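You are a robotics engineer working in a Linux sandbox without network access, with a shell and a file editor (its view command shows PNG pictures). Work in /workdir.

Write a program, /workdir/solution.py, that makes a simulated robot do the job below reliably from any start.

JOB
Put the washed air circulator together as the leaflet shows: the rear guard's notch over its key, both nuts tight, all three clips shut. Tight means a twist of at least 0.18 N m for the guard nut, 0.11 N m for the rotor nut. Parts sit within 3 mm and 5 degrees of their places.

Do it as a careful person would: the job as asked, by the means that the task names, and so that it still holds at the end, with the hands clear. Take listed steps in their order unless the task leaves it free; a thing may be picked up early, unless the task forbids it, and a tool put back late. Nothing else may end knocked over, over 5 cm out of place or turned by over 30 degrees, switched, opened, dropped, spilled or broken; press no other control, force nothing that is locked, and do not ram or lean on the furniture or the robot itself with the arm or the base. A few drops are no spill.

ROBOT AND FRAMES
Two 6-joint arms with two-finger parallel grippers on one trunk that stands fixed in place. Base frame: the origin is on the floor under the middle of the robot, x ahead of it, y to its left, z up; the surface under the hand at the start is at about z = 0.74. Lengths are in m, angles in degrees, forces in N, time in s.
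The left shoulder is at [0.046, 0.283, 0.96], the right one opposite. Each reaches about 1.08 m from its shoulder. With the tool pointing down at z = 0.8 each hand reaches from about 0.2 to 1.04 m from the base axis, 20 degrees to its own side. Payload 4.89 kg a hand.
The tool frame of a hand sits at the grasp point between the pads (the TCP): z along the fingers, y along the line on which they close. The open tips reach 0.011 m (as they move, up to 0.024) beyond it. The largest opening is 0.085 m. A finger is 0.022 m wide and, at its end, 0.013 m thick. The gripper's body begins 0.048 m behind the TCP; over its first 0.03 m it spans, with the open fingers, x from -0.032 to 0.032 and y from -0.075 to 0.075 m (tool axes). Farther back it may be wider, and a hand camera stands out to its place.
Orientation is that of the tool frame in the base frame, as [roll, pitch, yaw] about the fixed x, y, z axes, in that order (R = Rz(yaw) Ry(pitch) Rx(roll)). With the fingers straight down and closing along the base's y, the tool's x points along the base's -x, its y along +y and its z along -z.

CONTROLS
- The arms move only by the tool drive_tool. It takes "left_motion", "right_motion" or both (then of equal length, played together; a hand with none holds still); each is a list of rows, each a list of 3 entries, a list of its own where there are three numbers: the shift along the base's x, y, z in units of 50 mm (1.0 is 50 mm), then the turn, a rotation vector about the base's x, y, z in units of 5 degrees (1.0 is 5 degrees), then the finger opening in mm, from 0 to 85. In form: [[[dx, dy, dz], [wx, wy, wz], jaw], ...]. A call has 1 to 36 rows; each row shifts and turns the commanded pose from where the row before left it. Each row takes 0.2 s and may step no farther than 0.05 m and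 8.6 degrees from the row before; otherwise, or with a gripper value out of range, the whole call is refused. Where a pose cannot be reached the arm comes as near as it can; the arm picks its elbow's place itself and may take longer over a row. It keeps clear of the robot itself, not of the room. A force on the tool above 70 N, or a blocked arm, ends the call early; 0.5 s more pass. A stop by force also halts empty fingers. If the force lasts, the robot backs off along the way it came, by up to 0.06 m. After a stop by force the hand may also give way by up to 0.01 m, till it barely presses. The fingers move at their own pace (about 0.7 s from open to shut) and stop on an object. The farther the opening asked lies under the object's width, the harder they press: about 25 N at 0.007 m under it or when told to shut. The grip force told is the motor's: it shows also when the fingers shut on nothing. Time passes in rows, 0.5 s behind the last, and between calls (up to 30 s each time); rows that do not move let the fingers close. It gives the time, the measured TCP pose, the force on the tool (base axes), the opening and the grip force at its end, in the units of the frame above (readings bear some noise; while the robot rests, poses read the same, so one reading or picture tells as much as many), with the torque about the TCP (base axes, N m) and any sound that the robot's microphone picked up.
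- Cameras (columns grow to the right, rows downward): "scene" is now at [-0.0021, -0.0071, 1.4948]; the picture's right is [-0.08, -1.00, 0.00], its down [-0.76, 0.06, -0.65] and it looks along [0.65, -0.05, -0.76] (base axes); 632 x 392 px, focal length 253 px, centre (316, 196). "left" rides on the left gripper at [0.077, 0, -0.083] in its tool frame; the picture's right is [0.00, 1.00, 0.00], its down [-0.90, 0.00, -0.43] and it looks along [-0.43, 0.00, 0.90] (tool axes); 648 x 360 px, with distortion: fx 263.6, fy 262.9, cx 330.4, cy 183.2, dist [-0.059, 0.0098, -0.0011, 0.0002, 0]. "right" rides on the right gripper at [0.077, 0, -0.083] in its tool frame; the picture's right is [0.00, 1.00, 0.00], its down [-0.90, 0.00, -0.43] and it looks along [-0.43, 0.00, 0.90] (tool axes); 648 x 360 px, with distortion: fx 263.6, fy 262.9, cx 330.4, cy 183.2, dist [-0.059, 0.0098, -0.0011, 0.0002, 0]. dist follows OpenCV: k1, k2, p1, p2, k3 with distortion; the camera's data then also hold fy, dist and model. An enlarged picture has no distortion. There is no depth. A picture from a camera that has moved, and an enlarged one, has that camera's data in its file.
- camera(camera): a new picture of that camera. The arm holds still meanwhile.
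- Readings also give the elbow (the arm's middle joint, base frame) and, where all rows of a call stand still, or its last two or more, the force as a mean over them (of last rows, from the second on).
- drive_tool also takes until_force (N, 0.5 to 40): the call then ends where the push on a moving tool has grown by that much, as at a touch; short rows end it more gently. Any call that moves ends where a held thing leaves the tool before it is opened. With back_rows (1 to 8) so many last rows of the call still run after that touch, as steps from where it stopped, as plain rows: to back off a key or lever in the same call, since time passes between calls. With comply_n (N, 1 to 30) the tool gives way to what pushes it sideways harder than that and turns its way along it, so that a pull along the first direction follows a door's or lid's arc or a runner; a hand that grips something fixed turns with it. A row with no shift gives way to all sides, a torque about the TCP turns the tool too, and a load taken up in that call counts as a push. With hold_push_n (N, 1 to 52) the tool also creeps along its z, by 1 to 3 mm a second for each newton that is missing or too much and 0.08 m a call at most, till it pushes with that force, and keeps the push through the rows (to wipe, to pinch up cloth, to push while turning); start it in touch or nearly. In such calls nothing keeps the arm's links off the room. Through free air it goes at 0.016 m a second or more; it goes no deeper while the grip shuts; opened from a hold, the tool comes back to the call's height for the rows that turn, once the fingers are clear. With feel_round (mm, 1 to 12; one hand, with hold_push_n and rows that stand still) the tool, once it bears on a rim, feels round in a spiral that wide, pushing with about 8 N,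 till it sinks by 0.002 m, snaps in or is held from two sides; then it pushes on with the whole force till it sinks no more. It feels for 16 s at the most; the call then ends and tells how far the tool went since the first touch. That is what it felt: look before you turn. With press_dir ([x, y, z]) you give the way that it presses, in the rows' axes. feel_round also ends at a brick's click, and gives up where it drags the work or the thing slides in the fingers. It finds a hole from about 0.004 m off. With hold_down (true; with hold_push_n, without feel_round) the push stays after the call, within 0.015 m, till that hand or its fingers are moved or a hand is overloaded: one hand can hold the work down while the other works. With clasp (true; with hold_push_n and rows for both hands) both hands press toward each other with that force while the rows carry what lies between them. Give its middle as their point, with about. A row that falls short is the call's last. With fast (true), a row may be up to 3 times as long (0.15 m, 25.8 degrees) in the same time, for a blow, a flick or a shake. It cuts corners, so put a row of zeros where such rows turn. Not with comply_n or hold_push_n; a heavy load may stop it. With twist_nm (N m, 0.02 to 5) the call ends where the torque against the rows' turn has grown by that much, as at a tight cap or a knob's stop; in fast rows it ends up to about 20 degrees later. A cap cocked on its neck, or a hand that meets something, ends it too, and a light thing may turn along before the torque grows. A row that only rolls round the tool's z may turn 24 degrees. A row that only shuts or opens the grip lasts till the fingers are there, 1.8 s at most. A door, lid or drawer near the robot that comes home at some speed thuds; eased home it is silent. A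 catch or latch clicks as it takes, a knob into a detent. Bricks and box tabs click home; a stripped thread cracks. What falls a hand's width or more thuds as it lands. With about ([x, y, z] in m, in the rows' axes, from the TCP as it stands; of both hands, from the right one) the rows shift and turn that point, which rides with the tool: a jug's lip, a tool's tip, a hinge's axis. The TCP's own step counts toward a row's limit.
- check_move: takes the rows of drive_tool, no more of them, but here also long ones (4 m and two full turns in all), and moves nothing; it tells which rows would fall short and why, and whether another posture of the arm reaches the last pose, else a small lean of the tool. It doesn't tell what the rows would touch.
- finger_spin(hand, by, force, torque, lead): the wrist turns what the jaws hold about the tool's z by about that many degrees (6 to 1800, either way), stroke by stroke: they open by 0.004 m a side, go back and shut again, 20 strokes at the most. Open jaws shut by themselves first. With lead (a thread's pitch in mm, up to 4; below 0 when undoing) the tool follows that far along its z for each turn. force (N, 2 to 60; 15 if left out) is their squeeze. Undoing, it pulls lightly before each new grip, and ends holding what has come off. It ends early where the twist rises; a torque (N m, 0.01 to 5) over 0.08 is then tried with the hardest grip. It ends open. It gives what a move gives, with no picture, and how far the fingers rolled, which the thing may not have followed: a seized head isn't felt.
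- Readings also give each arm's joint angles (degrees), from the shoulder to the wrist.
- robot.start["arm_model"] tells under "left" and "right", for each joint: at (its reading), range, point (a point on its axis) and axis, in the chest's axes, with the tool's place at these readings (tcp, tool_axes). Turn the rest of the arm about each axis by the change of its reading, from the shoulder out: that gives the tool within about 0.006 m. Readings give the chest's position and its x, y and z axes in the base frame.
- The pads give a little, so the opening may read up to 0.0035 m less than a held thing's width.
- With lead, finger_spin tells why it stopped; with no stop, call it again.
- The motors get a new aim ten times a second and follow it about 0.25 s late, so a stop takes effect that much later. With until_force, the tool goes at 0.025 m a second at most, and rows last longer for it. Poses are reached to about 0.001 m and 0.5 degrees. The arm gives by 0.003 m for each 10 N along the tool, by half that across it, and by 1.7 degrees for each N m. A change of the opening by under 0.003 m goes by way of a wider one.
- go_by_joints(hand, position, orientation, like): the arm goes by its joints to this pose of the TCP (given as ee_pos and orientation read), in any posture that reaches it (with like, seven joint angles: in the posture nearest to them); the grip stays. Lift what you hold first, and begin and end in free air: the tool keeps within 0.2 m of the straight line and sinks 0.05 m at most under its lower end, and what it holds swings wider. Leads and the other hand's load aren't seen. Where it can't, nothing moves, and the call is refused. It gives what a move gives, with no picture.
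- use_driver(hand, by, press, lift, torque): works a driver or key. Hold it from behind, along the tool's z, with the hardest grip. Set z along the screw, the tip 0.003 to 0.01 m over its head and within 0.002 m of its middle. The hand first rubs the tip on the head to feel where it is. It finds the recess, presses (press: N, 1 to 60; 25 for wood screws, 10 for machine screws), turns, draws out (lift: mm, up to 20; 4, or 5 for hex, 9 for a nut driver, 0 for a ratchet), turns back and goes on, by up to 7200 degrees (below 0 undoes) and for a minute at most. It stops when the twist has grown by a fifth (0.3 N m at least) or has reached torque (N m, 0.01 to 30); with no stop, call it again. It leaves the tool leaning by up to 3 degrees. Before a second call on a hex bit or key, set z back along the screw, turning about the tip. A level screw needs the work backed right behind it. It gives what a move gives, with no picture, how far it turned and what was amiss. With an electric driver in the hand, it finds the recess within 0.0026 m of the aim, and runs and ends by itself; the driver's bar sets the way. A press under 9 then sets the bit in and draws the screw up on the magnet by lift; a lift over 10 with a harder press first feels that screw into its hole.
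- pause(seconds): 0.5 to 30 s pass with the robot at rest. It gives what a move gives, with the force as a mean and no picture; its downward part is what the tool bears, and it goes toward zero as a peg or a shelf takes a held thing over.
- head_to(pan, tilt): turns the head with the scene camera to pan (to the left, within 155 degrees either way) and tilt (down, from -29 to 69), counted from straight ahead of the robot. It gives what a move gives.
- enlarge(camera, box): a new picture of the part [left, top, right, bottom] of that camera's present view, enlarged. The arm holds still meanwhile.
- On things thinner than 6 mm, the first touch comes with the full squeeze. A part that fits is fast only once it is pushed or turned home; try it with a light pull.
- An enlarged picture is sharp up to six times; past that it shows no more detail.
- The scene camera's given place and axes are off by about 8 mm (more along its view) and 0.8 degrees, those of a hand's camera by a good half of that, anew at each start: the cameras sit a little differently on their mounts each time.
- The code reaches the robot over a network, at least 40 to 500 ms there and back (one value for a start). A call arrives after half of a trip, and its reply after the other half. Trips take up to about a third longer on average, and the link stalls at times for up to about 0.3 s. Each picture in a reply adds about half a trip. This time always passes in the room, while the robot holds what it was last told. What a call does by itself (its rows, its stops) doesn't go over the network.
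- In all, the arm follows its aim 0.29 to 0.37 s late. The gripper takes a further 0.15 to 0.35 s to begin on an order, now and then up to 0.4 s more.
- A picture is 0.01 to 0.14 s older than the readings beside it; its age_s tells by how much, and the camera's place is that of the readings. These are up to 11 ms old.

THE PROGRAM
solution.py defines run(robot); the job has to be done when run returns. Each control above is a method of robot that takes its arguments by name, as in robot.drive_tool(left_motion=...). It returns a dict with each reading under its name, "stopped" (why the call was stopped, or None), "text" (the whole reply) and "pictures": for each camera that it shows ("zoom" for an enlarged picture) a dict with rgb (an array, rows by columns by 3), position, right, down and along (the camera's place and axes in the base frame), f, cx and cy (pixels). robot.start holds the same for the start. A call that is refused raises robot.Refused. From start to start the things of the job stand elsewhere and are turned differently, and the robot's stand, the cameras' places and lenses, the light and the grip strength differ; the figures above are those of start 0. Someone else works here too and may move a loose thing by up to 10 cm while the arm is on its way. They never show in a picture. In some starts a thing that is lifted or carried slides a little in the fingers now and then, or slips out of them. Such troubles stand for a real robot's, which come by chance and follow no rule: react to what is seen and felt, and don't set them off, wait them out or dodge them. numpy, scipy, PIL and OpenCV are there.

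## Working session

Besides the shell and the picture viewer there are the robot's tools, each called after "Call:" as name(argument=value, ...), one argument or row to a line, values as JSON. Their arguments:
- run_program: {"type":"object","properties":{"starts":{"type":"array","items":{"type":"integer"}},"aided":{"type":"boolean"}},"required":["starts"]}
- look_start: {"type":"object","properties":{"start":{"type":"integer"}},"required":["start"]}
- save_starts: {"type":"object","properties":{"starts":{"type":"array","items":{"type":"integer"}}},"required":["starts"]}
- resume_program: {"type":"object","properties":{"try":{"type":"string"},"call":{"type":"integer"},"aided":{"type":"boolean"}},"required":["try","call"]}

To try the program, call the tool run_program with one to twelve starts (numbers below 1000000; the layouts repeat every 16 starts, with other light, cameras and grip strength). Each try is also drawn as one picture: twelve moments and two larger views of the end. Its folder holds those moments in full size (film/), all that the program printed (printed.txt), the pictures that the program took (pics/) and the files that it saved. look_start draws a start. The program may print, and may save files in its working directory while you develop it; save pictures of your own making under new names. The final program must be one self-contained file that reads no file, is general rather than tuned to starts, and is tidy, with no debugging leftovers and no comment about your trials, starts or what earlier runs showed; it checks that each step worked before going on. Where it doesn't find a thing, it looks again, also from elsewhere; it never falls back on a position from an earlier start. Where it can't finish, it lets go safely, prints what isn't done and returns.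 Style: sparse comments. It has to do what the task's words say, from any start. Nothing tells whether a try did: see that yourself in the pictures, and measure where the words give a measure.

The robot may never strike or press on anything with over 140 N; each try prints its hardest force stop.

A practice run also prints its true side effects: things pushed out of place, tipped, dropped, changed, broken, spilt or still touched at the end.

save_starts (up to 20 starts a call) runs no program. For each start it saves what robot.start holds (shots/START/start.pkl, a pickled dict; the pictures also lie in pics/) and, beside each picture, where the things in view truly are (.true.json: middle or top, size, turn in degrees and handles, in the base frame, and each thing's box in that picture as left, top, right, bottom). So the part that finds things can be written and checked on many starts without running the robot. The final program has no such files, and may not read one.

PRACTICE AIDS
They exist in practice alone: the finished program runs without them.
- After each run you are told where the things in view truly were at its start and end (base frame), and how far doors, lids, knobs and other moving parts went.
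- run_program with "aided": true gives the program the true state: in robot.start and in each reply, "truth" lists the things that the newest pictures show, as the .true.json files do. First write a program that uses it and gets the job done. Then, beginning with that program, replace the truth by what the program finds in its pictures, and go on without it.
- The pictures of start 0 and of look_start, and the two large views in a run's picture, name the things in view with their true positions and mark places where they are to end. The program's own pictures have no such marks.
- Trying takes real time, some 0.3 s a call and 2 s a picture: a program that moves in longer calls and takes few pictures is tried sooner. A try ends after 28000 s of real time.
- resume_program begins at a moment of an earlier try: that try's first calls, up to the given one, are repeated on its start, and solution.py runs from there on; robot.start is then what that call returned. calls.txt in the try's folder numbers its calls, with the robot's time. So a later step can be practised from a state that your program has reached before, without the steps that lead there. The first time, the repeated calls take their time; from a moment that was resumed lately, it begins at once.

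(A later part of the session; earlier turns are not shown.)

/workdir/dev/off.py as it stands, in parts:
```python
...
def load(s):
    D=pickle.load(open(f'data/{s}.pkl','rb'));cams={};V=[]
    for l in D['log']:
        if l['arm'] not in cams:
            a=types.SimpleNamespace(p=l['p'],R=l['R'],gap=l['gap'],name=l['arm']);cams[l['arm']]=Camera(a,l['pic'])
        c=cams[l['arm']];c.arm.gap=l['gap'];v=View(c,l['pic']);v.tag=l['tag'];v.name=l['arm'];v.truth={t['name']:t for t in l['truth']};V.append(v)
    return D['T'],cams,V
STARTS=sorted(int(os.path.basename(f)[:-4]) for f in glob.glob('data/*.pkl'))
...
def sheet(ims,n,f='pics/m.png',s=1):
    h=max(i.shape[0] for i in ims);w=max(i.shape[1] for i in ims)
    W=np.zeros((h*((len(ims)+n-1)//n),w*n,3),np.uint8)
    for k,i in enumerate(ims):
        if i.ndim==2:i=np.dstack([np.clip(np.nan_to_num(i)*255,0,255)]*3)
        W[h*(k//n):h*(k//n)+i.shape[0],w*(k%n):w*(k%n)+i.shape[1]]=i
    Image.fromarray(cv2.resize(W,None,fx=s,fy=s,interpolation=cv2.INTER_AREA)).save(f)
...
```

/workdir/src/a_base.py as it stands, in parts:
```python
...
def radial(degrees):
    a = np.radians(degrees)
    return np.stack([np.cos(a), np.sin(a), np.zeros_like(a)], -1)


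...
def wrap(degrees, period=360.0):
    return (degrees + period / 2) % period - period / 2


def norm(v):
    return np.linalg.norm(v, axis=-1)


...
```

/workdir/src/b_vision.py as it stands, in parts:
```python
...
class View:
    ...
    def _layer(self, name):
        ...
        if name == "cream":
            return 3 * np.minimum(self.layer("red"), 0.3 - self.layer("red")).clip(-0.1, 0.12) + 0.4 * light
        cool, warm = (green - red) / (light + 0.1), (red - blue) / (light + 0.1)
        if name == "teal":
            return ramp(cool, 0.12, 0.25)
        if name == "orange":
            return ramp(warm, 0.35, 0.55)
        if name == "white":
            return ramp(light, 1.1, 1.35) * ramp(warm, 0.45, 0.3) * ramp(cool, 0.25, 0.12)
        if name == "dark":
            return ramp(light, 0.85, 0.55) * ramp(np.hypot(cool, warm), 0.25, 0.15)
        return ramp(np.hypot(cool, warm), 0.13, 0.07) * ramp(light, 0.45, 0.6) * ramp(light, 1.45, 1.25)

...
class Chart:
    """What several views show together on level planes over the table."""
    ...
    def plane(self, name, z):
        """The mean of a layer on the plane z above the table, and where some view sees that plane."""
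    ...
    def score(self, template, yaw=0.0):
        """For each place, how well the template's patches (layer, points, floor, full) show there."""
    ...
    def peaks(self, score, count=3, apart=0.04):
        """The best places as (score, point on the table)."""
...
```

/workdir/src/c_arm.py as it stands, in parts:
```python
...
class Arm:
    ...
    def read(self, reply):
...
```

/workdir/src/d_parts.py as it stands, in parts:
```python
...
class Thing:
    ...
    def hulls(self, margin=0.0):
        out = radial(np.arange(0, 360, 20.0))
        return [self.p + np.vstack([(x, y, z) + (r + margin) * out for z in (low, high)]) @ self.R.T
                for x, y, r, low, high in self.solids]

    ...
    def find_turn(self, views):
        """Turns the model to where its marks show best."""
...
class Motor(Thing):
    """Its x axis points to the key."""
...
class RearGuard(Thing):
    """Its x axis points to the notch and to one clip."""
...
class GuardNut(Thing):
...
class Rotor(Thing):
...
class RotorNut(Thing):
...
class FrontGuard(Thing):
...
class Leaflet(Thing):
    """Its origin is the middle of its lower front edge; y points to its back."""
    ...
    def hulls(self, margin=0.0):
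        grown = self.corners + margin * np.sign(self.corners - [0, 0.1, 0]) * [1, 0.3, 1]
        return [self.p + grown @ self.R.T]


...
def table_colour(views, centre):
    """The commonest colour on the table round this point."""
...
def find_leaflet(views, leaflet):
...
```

```bash
cd /workdir && sed -i 's/return ramp(light, 1.1, 1.35) \* ramp(warm/return ramp(light, 1.08, 1.3) * ramp(warm/' src/b_vision.py && cat > dev/t3.py <<'E'
exec(open('dev/off.py').read())
NM={'motor':'circulator motor','rear guard':'rear wire guard','front guard':'front wire guard'}
ims=[]
for s in STARTS:
    t0=time.time()
    T,cams,V=load(s);sv=[v for v in V if v.tag in('survey','start')]
    for c in cams.values():c.grey=np.median([np.median(v.rgb.reshape(-1,3),0) for v in sv if v.camera is c],0).astype(np.float32)
    m=Motor();ch=Chart(sv);pk=ch.peaks(ch.score(m.template),2,.1);m.p=pk[0][1]
    for c in cams.values():c.grey=table_colour([v for v in sv if v.camera is c],m.p)
    for v in sv:v.layers={}
    out=[f'{s}']
    lf=Leaflet();ok=find_leaflet(sv,lf);t=T['leaflet']
    ch=Chart(sv,cell=.01);sc=[ch.score(lf.template,y).max() for y in np.arange(0,360,4)];far=[a for a,y in zip(sc,np.arange(0,360,4)) if abs(wrap(y-lf.yaw))>20]
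    out.append(f'leaf {max(sc):.2f}/{max(far):.2f}')
    hid=lf.hulls(.01)+m.hulls(.003)
    for P in (FrontGuard(),Rotor(),RearGuard(),GuardNut(),RotorNut()):
        ch=Chart(sv,hid);S=ch.score(P.template)
        pk=ch.peaks(S,2,max(.04,P.radius));n=NM.get(P.name,P.name)
        tp=np.array(T[n]['centre']) if n in T else np.array([.928,.21,0])
        if P.name=='rear guard':tp=tp+.0095*radial(T[n]['yaw']-90)
        out.append(f'{P.name[:7]} {pk[0][0]:.2f}/{pk[1][0]:.2f} {norm(pk[0][1][:2]-tp[:2])*1e3:.0f}')
        P.p=pk[0][1]
        if P.marks:P.find_turn(sv);out[-1]+=f' y{wrap(P.yaw-T[n]["yaw"]+90*(P.name!="rotor"),120 if P.name=="rotor" else 360):.0f}'
        if 'nut' in P.name:
            out[-1]+=str(pk[1][1][:2].round(2))
            if s in(0,29,22):ims+=[S,ch.plane('plain',0)[0]]
        hid=hid+P.hulls(.003)
    print(' | '.join(out))
sheet(ims,4)
E
python3 dev/t3.py
```

```text
0 | leaf 0.66/0.08 | front g 0.85/0.07 7 | rotor 0.99/0.20 8 y2 | rear gu 0.49/0.24 6 y0 | guard n 0.86/0.65 3[0.57 0.21] | rotor n 0.87/0.77 247[0.79 0.  ]
1 | leaf 0.96/0.12 | front g 0.81/0.04 2 | rotor 0.97/0.16 7 y3 | rear gu 0.63/0.22 5 y0 | guard n 0.91/0.52 2[1.11 0.36] | rotor n 0.91/0.55 9[ 0.73 -0.2 ]
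18 | leaf 0.91/0.09 | front g 0.96/0.04 9 | rotor 0.99/0.17 11 y2 | rear gu 0.54/0.13 5 y120 | guard n 0.87/0.48 3[1.09 0.36] | rotor n 0.89/0.52 9[0.82 0.48]
19 | leaf 1.00/0.11 | front g 0.94/0.06 6 | rotor 0.99/0.20 8 y0 | rear gu 0.62/0.03 1 y0 | guard n 0.79/0.51 3[1.11 0.33] | rotor n 0.97/0.24 2[ 0.64 -0.33]
20 | leaf 0.94/0.13 | front g 0.94/0.04 7 | rotor 0.99/0.20 14 y2 | rear gu 0.81/0.15 7 y-1 | guard n 0.84/0.33 10[1.18 0.34] | rotor n 0.94/0.53 8[0.89 0.48]
21 | leaf 0.63/0.05 | front g 0.87/0.06 2 | rotor 0.99/0.18 2 y2 | rear gu 0.62/0.28 3 y-0 | guard n 0.77/0.63 4[0.69 0.13] | rotor n 0.94/0.49 5[ 1.31 -0.35]
22 | leaf 0.90/0.10 | front g 0.91/0.06 3 | rotor 0.99/0.24 3 y0 | rear gu 0.78/0.36 4 y0 | guard n 0.85/0.63 5[0.53 0.24] | rotor n 0.94/0.50 6[1.31 0.35]
23 | leaf 0.95/0.11 | front g 0.94/0.05 6 | rotor 0.99/0.19 5 y2 | rear gu 0.50/0.33 6 y0 | guard n 0.83/0.52 9[1.07 0.45] | rotor n 0.94/0.43 8[ 0.72 -0.31]
24 | leaf 0.89/0.10 | front g 0.97/0.03 5 | rotor 0.99/0.19 5 y2 | rear gu 0.51/0.25 5 y-1 | guard n 0.92/0.55 3[0.8  0.28] | rotor n 0.97/0.43 6[ 0.81 -0.41]
25 | leaf 0.93/0.11 | front g 0.97/0.03 5 | rotor 0.99/0.18 4 y2 | rear gu 0.87/0.21 6 y-2 | guard n 0.93/0.39 4[1.08 0.43] | rotor n 0.94/0.42 5[ 0.72 -0.2 ]
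26 | leaf 0.69/0.08 | front g 0.85/0.06 8 | rotor 0.99/0.20 8 y2 | rear gu 0.69/0.36 7 y2 | guard n 0.87/0.50 5[0.56 0.13] | rotor n 0.95/0.51 7[ 1.06 -0.36]
27 | leaf 1.00/0.09 | front g 0.95/0.04 3 | rotor 0.99/0.19 2 y2 | rear gu 0.56/0.25 8 y-0 | guard n 0.89/0.50 7[0.73 0.21] | rotor n 0.94/0.43 4[1.05 0.23]
28 | leaf 0.96/0.10 | front g 0.96/0.06 6 | rotor 0.99/0.18 10 y2 | rear gu 0.93/0.24 5 y-1 | guard n 0.91/0.30 2[1.1  0.52] | rotor n 0.97/0.40 4[ 0.63 -0.24]
29 | leaf 0.46/0.06 | front g 0.86/0.08 8 | rotor 0.98/0.16 14 y3 | rear gu 0.59/0.21 6 y0 | guard n 0.88/0.63 7[0.59 0.17] | rotor n 0.89/0.82 4[0.92 0.11]
```

View /workdir/pics/m.png

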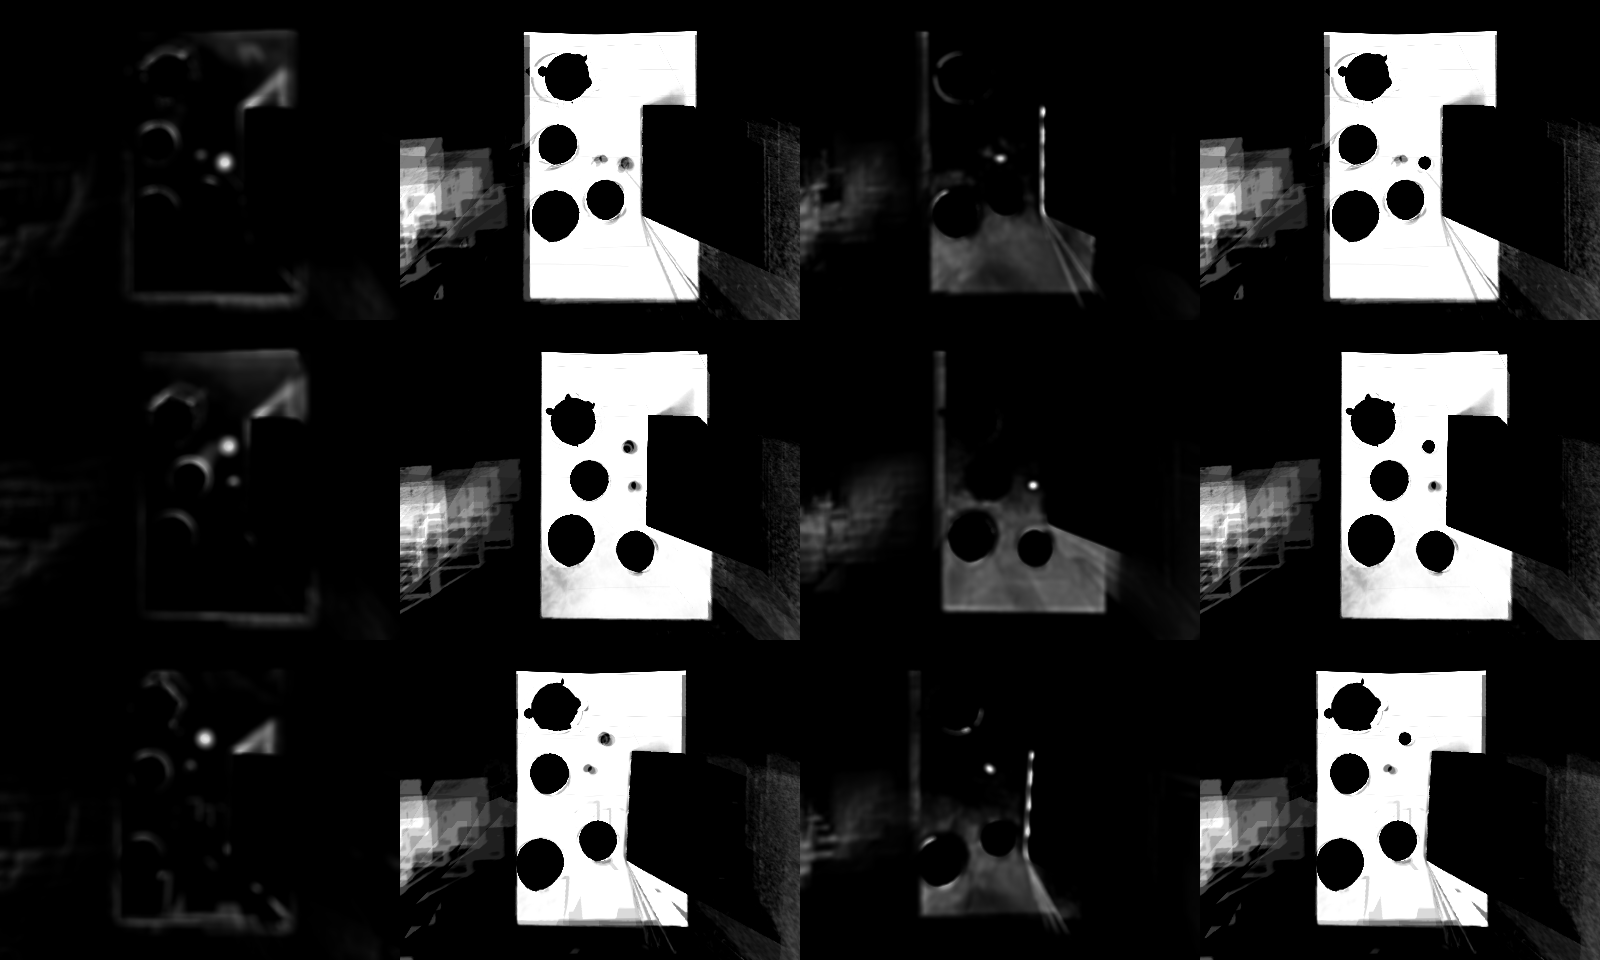

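```bash
cd /workdir && grep -n "feel_round\|finger_spin" dev/e*.py | cut -c1-260; grep -h -i "feel\|sank\|spin" runs/01[0-4]_start3/printed.txt | cut -c1-700 | head -n 8
```

```text
dev/e5.py:5:        r=L.upd(robot.finger_spin(hand='left',by=900,lead=1.5,torque=.25));L.show('spin');tr(L.cam(),'guard nut','motor','rear')
dev/e7.py:12:        Rr.move(hold=2,hold_push_n=6,feel_round=3);Rr.show('feel');print(Rr.p[2]-rel[2])
dev/e7.py:23:    r=L.upd(robot.finger_spin(hand='left',by=720,lead=1.25,torque=.15));L.show('spin');tr(L.cam(),'rotor','motor')
dev/e8.py:4:        r=L.upd(robot.finger_spin(hand='left',by=720,lead=1.0,torque=.16));L.show('spin');tr(L.cam(),'rotor','motor')
spin t 207.6 [0.6877 0.0787 0.8712] [180.0, 0.0, 10.3] F [ 0.3 -0.7 -0.1] T [ 0.    0.01 -0.01] gap 0.0671 0.1 [17.7, 37.1, 0.0, 81.2, 118.3, 90.0, -152.0] None {'fingers rolled': 360.0, 'strokes': 3}
spin t 238.7 [0.6877 0.0787 0.8712] [-179.8, 0.0, 10.4] F [-0.8  0.4  0.2] T [0.02 0.   0.01] gap 0.0671 0.1 [17.8, 37.2, 0.0, 81.0, 118.2, 90.2, -151.8] None {'fingers rolled': 360.0, 'strokes': 3}
spin t 262.1 [0.6879 0.0787 0.8718] [-180.0, 0.1, 173.7] F [0.5 0.6 0.5] T [ 0.03  0.   -0.01] gap 0.0671 0.1 [17.7, 37.1, 0.0, 81.1, 118.3, 90.0, 11.5] the twist at the wrist rose to the torque asked for {'fingers rolled': 8.0, 'strokes': 2}
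spin t 142.2 [0.6866 0.0792 0.8781] [-179.4, 0.1, -179.3] F [ 0.2 -0.8  0.1] T [0.03 0.01 0.03] gap 0.0668 0.0 [17.5, 36.4, 0.0, 81.4, 118.0, 89.4, 18.2] None {'fingers rolled': 900.0, 'strokes': 7}
spin t 203.3 [0.6872 0.0792 0.8757] [179.4, 0.3, 10.9] F [-0.5  0.8 -0.1] T [0.02 0.   0.  ] gap 0.0668 0.0 [17.5, 36.7, 0.0, 81.2, 117.8, 89.4, -151.6] None {'fingers rolled': 890.0, 'strokes': 6}
spin t 253.3 [0.6871 0.0791 0.8749] [-179.7, 0.0, 164.5] F [0.3 0.5 0.4] T [0.03 0.02 0.01] gap 0.0668 0.0 [17.6, 36.8, 0.0, 81.1, 117.9, 89.7, 2.1] the twist at the wrist rose to the torque asked for {'fingers rolled': 379.0, 'strokes': 5}
feel t 337.9 [0.6873 0.0797 0.9098] [-179.7, 0.0, -180.0] F [-1.3 -1.8  0.2] T [-0.03  0.05  0.03] gap 0.0333 20.2 [29.0, 47.2, 0.0, 57.1, 104.1, 90.3, 29.0] stopped in row 3 (right hand): it sank and bears again, or is held from two sides; the commanded pose is now the measured one {'the right tool went since the first touch': [0.0014, 0.0006, -0.0003]}
spin t 423.9 [0.6867 0.0789 0.9322] [179.6, -0.6, 180.0] F [-0.9  0.7  0.2] T [ 0.01 -0.02 -0.01] gap 0.0411 0.1 [17.8, 33.8, 0.0, 76.7, 109.9, 90.2, 17.8] None {'fingers rolled': 720.0, 'strokes': 6}
```

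```bash
cd /workdir && ls -la . src dev data && cat src/a_base.py src/c_arm.py
```

```text
.:
total 56
drwxr-xr-x  9 agent agent  4096 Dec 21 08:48 .
drwxr-xr-x 22 root  root   4096 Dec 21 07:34 ..
drwxr-xr-x  2 agent agent  4096 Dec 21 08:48 data
drwxr-xr-x  2 agent agent  4096 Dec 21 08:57 dev
-rw-r--r--  1 agent agent   393 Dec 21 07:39 mont.py
drwxr-xr-x  2 agent agent  4096 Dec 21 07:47 pics
drwxr-xr-x 30 agent agent  4096 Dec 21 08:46 runs
drwxr-xr-x 18 agent agent  4096 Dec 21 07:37 shots
-rw-r--r--  1 agent agent 14940 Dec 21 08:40 solution.py
drwxr-xr-x  2 agent agent  4096 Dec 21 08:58 src
drwxr-xr-x  3 agent agent  4096 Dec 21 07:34 start0

data:
total 268276
drwxr-xr-x 2 agent agent     4096 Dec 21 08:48 .
drwxr-xr-x 9 agent agent     4096 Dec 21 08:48 ..
-rw-r--r-- 1 agent agent 19620411 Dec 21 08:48 0.pkl
-rw-r--r-- 1 agent agent 21021882 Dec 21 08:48 1.pkl
-rw-r--r-- 1 agent agent 19616705 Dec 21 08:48 18.pkl
-rw-r--r-- 1 agent agent 19616278 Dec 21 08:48 19.pkl
-rw-r--r-- 1 agent agent 19614958 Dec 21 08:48 20.pkl
-rw-r--r-- 1 agent agent 19624073 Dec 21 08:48 21.pkl
-rw-r--r-- 1 agent agent 19623499 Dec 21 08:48 22.pkl
-rw-r--r-- 1 agent agent 19620269 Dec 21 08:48 23.pkl
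-rw-r--r-- 1 agent agent 18219147 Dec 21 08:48 24.pkl
-rw-r--r-- 1 agent agent 19619457 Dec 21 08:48 25.pkl
-rw-r--r-- 1 agent agent 19621497 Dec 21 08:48 26.pkl
-rw-r--r-- 1 agent agent 19616522 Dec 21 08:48 27.pkl
-rw-r--r-- 1 agent agent 19615766 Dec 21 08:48 28.pkl
-rw-r--r-- 1 agent agent 19618840 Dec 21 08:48 29.pkl

dev:
total 120
drwxr-xr-x 2 agent agent 4096 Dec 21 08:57 .
drwxr-xr-x 9 agent agent 4096 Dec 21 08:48 ..
-rw-r--r-- 1 agent agent 1280 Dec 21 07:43 ba.py
-rw-r--r-- 1 agent agent 1513 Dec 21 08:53 blade.py
-rw-r--r-- 1 agent agent  176 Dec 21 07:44 c3.npy
-rw-r--r-- 1 agent agent 8663 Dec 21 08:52 cal.pkl
-rw-r--r-- 1 agent agent 3450 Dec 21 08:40 collect_tail.py
-rw-r--r-- 1 agent agent 1286 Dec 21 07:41 e1.py
-rw-r--r-- 1 agent agent 1392 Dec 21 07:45 e2.py
-rw-r--r-- 1 agent agent  825 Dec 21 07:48 e3.py
-rw-r--r-- 1 agent agent 1145 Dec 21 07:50 e4.py
-rw-r--r-- 1 agent agent  406 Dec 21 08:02 e5.py
-rw-r--r-- 1 agent agent  853 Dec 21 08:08 e6.py
-rw-r--r-- 1 agent agent 1721 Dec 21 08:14 e7.py
-rw-r--r-- 1 agent agent  934 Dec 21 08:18 e8.py
-rw-r--r-- 1 agent agent 1000 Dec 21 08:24 e9.py
-rw-r--r-- 1 agent agent 1810 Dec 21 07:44 geo.py
-rw-r--r-- 1 agent agent 1098 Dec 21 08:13 geo2.py
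-rw-r--r-- 1 agent agent  977 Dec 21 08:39 kin_test.py
-rw-r--r-- 1 agent agent 2645 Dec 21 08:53 off.py
-rw-r--r-- 1 agent agent 4204 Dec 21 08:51 shape.py
-rw-r--r-- 1 agent agent 1257 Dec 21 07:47 side.py
-rw-r--r-- 1 agent agent  453 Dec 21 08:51 t1.py
-rw-r--r-- 1 agent agent 1210 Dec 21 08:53 t2.py
-rw-r--r-- 1 agent agent 1673 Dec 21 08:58 t3.py
-rw-r--r-- 1 agent agent 2485 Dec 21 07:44 vt.py
-rw-r--r-- 1 agent agent 2788 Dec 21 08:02 x0.py

src:
total 52
drwxr-xr-x 2 agent agent  4096 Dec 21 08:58 .
drwxr-xr-x 9 agent agent  4096 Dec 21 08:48 ..
-rw-r--r-- 1 agent agent  1970 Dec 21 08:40 a_base.py
-rw-r--r-- 1 agent agent 15845 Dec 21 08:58 b_vision.py
-rw-r--r-- 1 agent agent  9520 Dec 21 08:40 c_arm.py
-rw-r--r-- 1 agent agent 10736 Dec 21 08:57 d_parts.py
"""Assembles the air circulator: rear guard, guard nut, rotor, rotor nut, front guard, clips."""
import itertools

import cv2
import numpy as np
from scipy import ndimage
from scipy.optimize import least_squares
from scipy.spatial.transform import Rotation

TABLE = 0.74
UP = np.array([0.0, 0.0, 1.0])
TOOL_DOWN = np.diag([-1.0, 1.0, -1.0])


class Trouble(Exception):
    """A step did not work."""


# ---------------------------------------------------------------- geometry

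def turn(vector):
    return Rotation.from_rotvec(vector).as_matrix()


def spin(degrees):
    return turn(np.multiply.outer(np.radians(degrees), UP))


def radial(degrees):
    a = np.radians(degrees)
    return np.stack([np.cos(a), np.sin(a), np.zeros_like(a)], -1)


def bearing(v):
    return np.degrees(np.arctan2(v[..., 1], v[..., 0]))


def wrap(degrees, period=360.0):
    return (degrees + period / 2) % period - period / 2


def norm(v):
    return np.linalg.norm(v, axis=-1)


def unit(v):
    return v / np.maximum(norm(v), 1e-9)[..., None]


def dot(a, b):
    return (a * b).sum(-1)


def grid(*axes):
    return np.array(list(itertools.product(*axes)), float).T


def tool_axes(yaw, lean=0.0, toward=0.0):
    """Fingers down and turned by yaw, then tipped by lean so that they point toward a bearing."""
    yaw, lean, toward = np.broadcast_arrays(yaw, lean, toward)
    return turn(np.radians(lean)[..., None] * radial(toward - 90.0)) @ spin(yaw) @ TOOL_DOWN


def tipping(axis):
    """Rotation vector that takes the vertical to this axis."""
    side = np.cross(UP, axis)
    return unit(side) * np.arctan2(norm(side), axis[2])


def tilt_of(axes):
    return np.degrees(np.arccos(np.clip(axes[2, 2], -1, 1)))


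def yaw_of(axes):
    return bearing((turn(-tipping(axes[:, 2])) @ axes)[:, 0])


def fingertip(gap):
    """How far the fingertips reach beyond the TCP at this opening."""
    return np.interp(gap, [0.028, 0.044, 0.065, 0.085], [0.0237, 0.022, 0.018, 0.011])
# ---------------------------------------------------------------- arms

def finger_balls(gap):
    tip, half = fingertip(gap), gap / 2
    balls = [(x, half + 0.0065, tip - z, 0.007) for x in (-0.005, 0.005) for z in (0.007, 0.018, 0.03)]
    balls += [(0.0, half + 0.014, tip - 0.045, 0.016), (0.0, half / 2 + 0.025, tip - 0.06, 0.018)]
    return np.array(balls + [(x, -y, z, r) for x, y, z, r in balls])


HAND_BALLS = np.array(
    [(x, y, -0.066, 0.02) for x in (-0.014, 0.014) for y in (-0.055, -0.025, 0.0, 0.025, 0.055)]
    + [(0.0, 0.0, -z, 0.043) for z in (0.1, 0.135, 0.17, 0.21, 0.26)]
    + [(0.082, 0.0, -0.094, 0.03), (0.055, 0.0, -0.125, 0.025)])


class Arm:
    """One arm: readings, reach, clearance and guarded moves."""

    def __init__(self, robot, name, room):
        self.robot, self.name, self.room = robot, name, room
        self.side = 1 if name == "left" else -1
        start = robot.start
        self.base = np.add(start["chest position"], start["arm_model"][name]["point"][0])
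        self.load = None
        self.read(start)
        self.jaw = min(85.0, 1000 * self.gap)
        self.camera = Camera(self, start["pictures"][name])

    def read(self, reply):
        self.p = np.array(reply[self.name + "_ee_pos"], float)
        self.R = Rotation.from_euler("xyz", reply[self.name + "_orientation"], degrees=True).as_matrix()
        self.gap = reply[self.name + "_finger_gap"]
        self.force = np.array(reply.get(self.name + "_mean force", reply[self.name + "_force"]), float)
        self.torque = np.array(reply[self.name + "_ft_torque"], float)
        self.stopped = reply["stopped"]
        self.heard = str(reply.get("heard") or "")
        return reply

    def heading(self, point):
        d = point - self.base
        return bearing(d) + self.side * np.degrees(np.arcsin(np.clip(0.1333 / norm(d[..., :2]), -1, 1)))

    def posture(self, p, R):
        """Spare reach, wrist roll, and balls (centres, radii) round the forearm and wrist."""
        z = R[..., 2]
        wrist = p - 0.242 * z
        heading = self.heading(wrist)
        ahead, out = radial(heading), self.side * radial(heading + 90.0)
        link = unit(np.cross(z, out * self.side))
        knuckle = wrist - 0.0997 * link
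        end = knuckle + 0.1333 * out
        span = end - self.base
        length = norm(span)
        rise = np.arctan2(span[..., 2], dot(span, ahead))
        rise = rise + np.arccos(np.clip((length ** 2 + 0.425 ** 2 - 0.392 ** 2) / (0.85 * length), -1, 1))
        elbow = self.base + 0.425 * (ahead * np.cos(rise)[..., None] + UP * np.sin(rise)[..., None])
        roll = np.degrees(np.arctan2(dot(np.cross(link, R[..., 0]), z), -dot(link, R[..., 0])))
        balls = [end + (elbow - end) * t for t in np.linspace(0, 0.9, 7)]
        balls += [end + 0.025 * out, end - 0.06 * out, knuckle - 0.025 * link, knuckle + 0.04 * link]
        return 0.817 - length, roll, np.stack(balls, -2), np.full(len(balls), 0.048)

    def clearance(self, p, R, gap=None, touching=(), with_load=True):
        """Least distance to the room. Fingers and load may touch the table and the things named."""
        _, _, centres, radii = self.posture(p, R)

        def placed(balls):
            return p[..., None, :] + np.einsum("...ij,nj->...ni", R, balls[:, :3])

        skip = [self.load] if self.load else []
        least = self.room.clearance(np.concatenate([centres, placed(HAND_BALLS)], -2),
                                    np.r_[radii, HAND_BALLS[:, 3]], skip)
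        front = finger_balls(self.gap if gap is None else gap)
        if self.load and with_load:
            front = np.vstack([front, self.load.balls_in_hand()])
        near = self.room.clearance(placed(front), front[:, 3], skip + list(touching), table=not touching)
        return np.minimum(least, near)

    def cost(self, p, R, need=0.004, **kwargs):
        """How awkward these poses are; infinite where out of reach or too near to something."""
        spare, roll, _, _ = self.posture(p, R)
        room = self.clearance(p, R, **kwargs)
        cost = 1500 * np.maximum(0.03 - spare, 0) + 800 * np.maximum(0.025 - room, 0)
        cost = cost + 0.02 * abs(roll) + 0.5 * np.maximum(abs(roll) - 150, 0)
        return np.where((spare > 0.004) & (abs(roll) < 168) & (room > need), cost, np.inf)

    def _angles(self, p, R):
        """Lean as a rotation vector, and yaw unwrapped to suit the wrist's roll."""
        lean = tipping(-R[:, 2])
        yaw = bearing(-(turn(-lean) @ R)[:, 0])
        about = self.heading(p - 0.242 * R[:, 2]) + self.posture(p, R)[1]
        return lean, about + wrap(yaw - about)

    def line(self, start, goal, step=0.04, ease=False):
        (p0, R0), (p1, R1) = start, goal
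        (lean0, yaw0), (lean1, yaw1) = self._angles(p0, R0), self._angles(p1, R1)
        swing = abs(yaw1 - yaw0) + np.degrees(norm(lean1 - lean0))
        rows = max(norm(p1 - p0) / step, swing / 8.0, 1e-3)
        n = int(np.ceil(rows * (1.3 if ease and rows > 1 else 1.0)))
        t = np.arange(1, n + 1) / n
        if ease:
            t = t - 0.28 * np.sin(2 * np.pi * t) / (2 * np.pi)
        axes = turn(lean0 + np.outer(t, lean1 - lean0)) @ spin(yaw0 + t * (yaw1 - yaw0)) @ TOOL_DOWN
        return p0 + np.outer(t, p1 - p0), axes

    def _rows(self, points, axes):
        shifts = np.diff(np.vstack([self.p, points]), axis=0) / 0.05
        before = np.concatenate([self.R[None], axes[:-1]])
        turns = Rotation.from_matrix(axes @ before.transpose(0, 2, 1)).as_rotvec(degrees=True) / 5
        return [[s.tolist(), w.tolist(), self.jaw] for s, w in zip(shifts, turns)]

    def still(self, rows):
        return [[[0, 0, 0], [0, 0, 0], self.jaw]] * rows

    def drive(self, rows, **options):
        heard = ""
        for i in range(0, len(rows), 36):
            self.read(self.robot.drive_tool(**{self.name + "_motion": rows[i:i + 36]}, **options))
            heard += self.heard
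            if self.stopped:
                break
        self.heard = heard
        return not self.stopped

    def follow(self, points, axes, settle=0, **options):
        return self.drive(self._rows(points, axes) + self.still(settle), **options)

    def move(self, p, R=None, step=0.03, settle=0, **options):
        """Straight move; False if something stopped it."""
        goal = (np.array(p, float), self.R if R is None else R)
        return self.follow(*self.line((self.p, self.R), goal, step, not options), settle, **options)

    def move_exactly(self, p, R):
        for _ in range(3):
            self.move(p, R, step=0.015, settle=1)
            if norm((self.p - p)[:2]) < 0.0005:
                break

    def grip(self, jaw):
        self.jaw = float(jaw)
        self.drive(self.still(1))

    def _raised(self, p, R, height):
        via = np.array([p[0], p[1], max(p[2], height)])
        while self.posture(via, R)[0] < 0.01 and norm(via - self.base) > 0.4:
            via = via - 0.005 * radial(bearing(via - self.base))
        return via if via[2] > p[2] else p, R

    def route(self, p, R):
        """The lowest way to this pose that keeps clear of the room."""
        start, goal = (self.p, self.R), (p, R)
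        need = min(0.02, self.clearance(*start) - 0.002, self.clearance(*goal) - 0.002)
        heights = np.arange(TABLE + 0.1, TABLE + 0.52, 0.04)
        ways = [[start, goal]]
        ways += [[start, self._raised(*start, h), self._raised(*goal, h), goal] for h in heights]
        for h in heights:
            backed = [(q - 0.08 * A[:, 2] if A[2, 2] < -0.1 else q, A) for q, A in (start, goal)]
            ways.append([start, backed[0], *(self._raised(*b, h) for b in backed), backed[1], goal])
        for way in ways:
            legs = [(a, b) for a, b in zip(way, way[1:]) if a[0] is not b[0] or a[1] is not b[1]]
            if not legs:
                return []
            points, axes = map(np.concatenate, zip(*(self.line(a, b, 0.015) for a, b in legs)))
            spare, roll, _, _ = self.posture(points, axes)
            least = min(0.002, self.posture(*start)[0] - 0.001)
            if spare.min() > least and abs(np.diff(roll, prepend=roll[0])).max() < 90:
                if self.clearance(points, axes).min() >= need:
                    return legs
        raise Trouble(f"no clear way for the {self.name} arm")

    def travel(self, p, R, jaw=None, settle=1):
        if jaw is not None:
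            self.jaw = float(jaw)
        legs = self.route(np.array(p, float), R)
        if legs:
            step = 0.025 if self.load else 0.045
            points, axes = map(np.concatenate, zip(*(self.line(a, b, step, True) for a, b in legs)))
            if not self.follow(points, axes, settle):
                raise Trouble(f"the {self.name} arm was stopped: {self.stopped}")

    def park(self):
        p = self.base + [0.36, 0.0, TABLE + 0.44 - self.base[2]]
        if norm(self.p - p) > 0.02:
            self.travel(p, tool_axes(0.0), jaw=85, settle=0)

    def sight(self, target, spot, yaws=range(-150, 151, 30), leans=range(0, 56, 5), ways=(-60, -30, 0, 30, 60)):
        """Cheapest pose that brings the target to this spot of the tool frame, with its cost."""
        yaw, lean, toward = grid(yaws, leans, ways)
        heading = self.heading(target)
        R = tool_axes(heading + yaw, lean, heading + toward)
        p = target - R @ spot
        cost = self.cost(p, R, need=0.015) + lean + 0.03 * abs(yaw) + 0.01 * abs(toward)
        best = cost.argmin()
        return cost[best], p[best], R[best]
```

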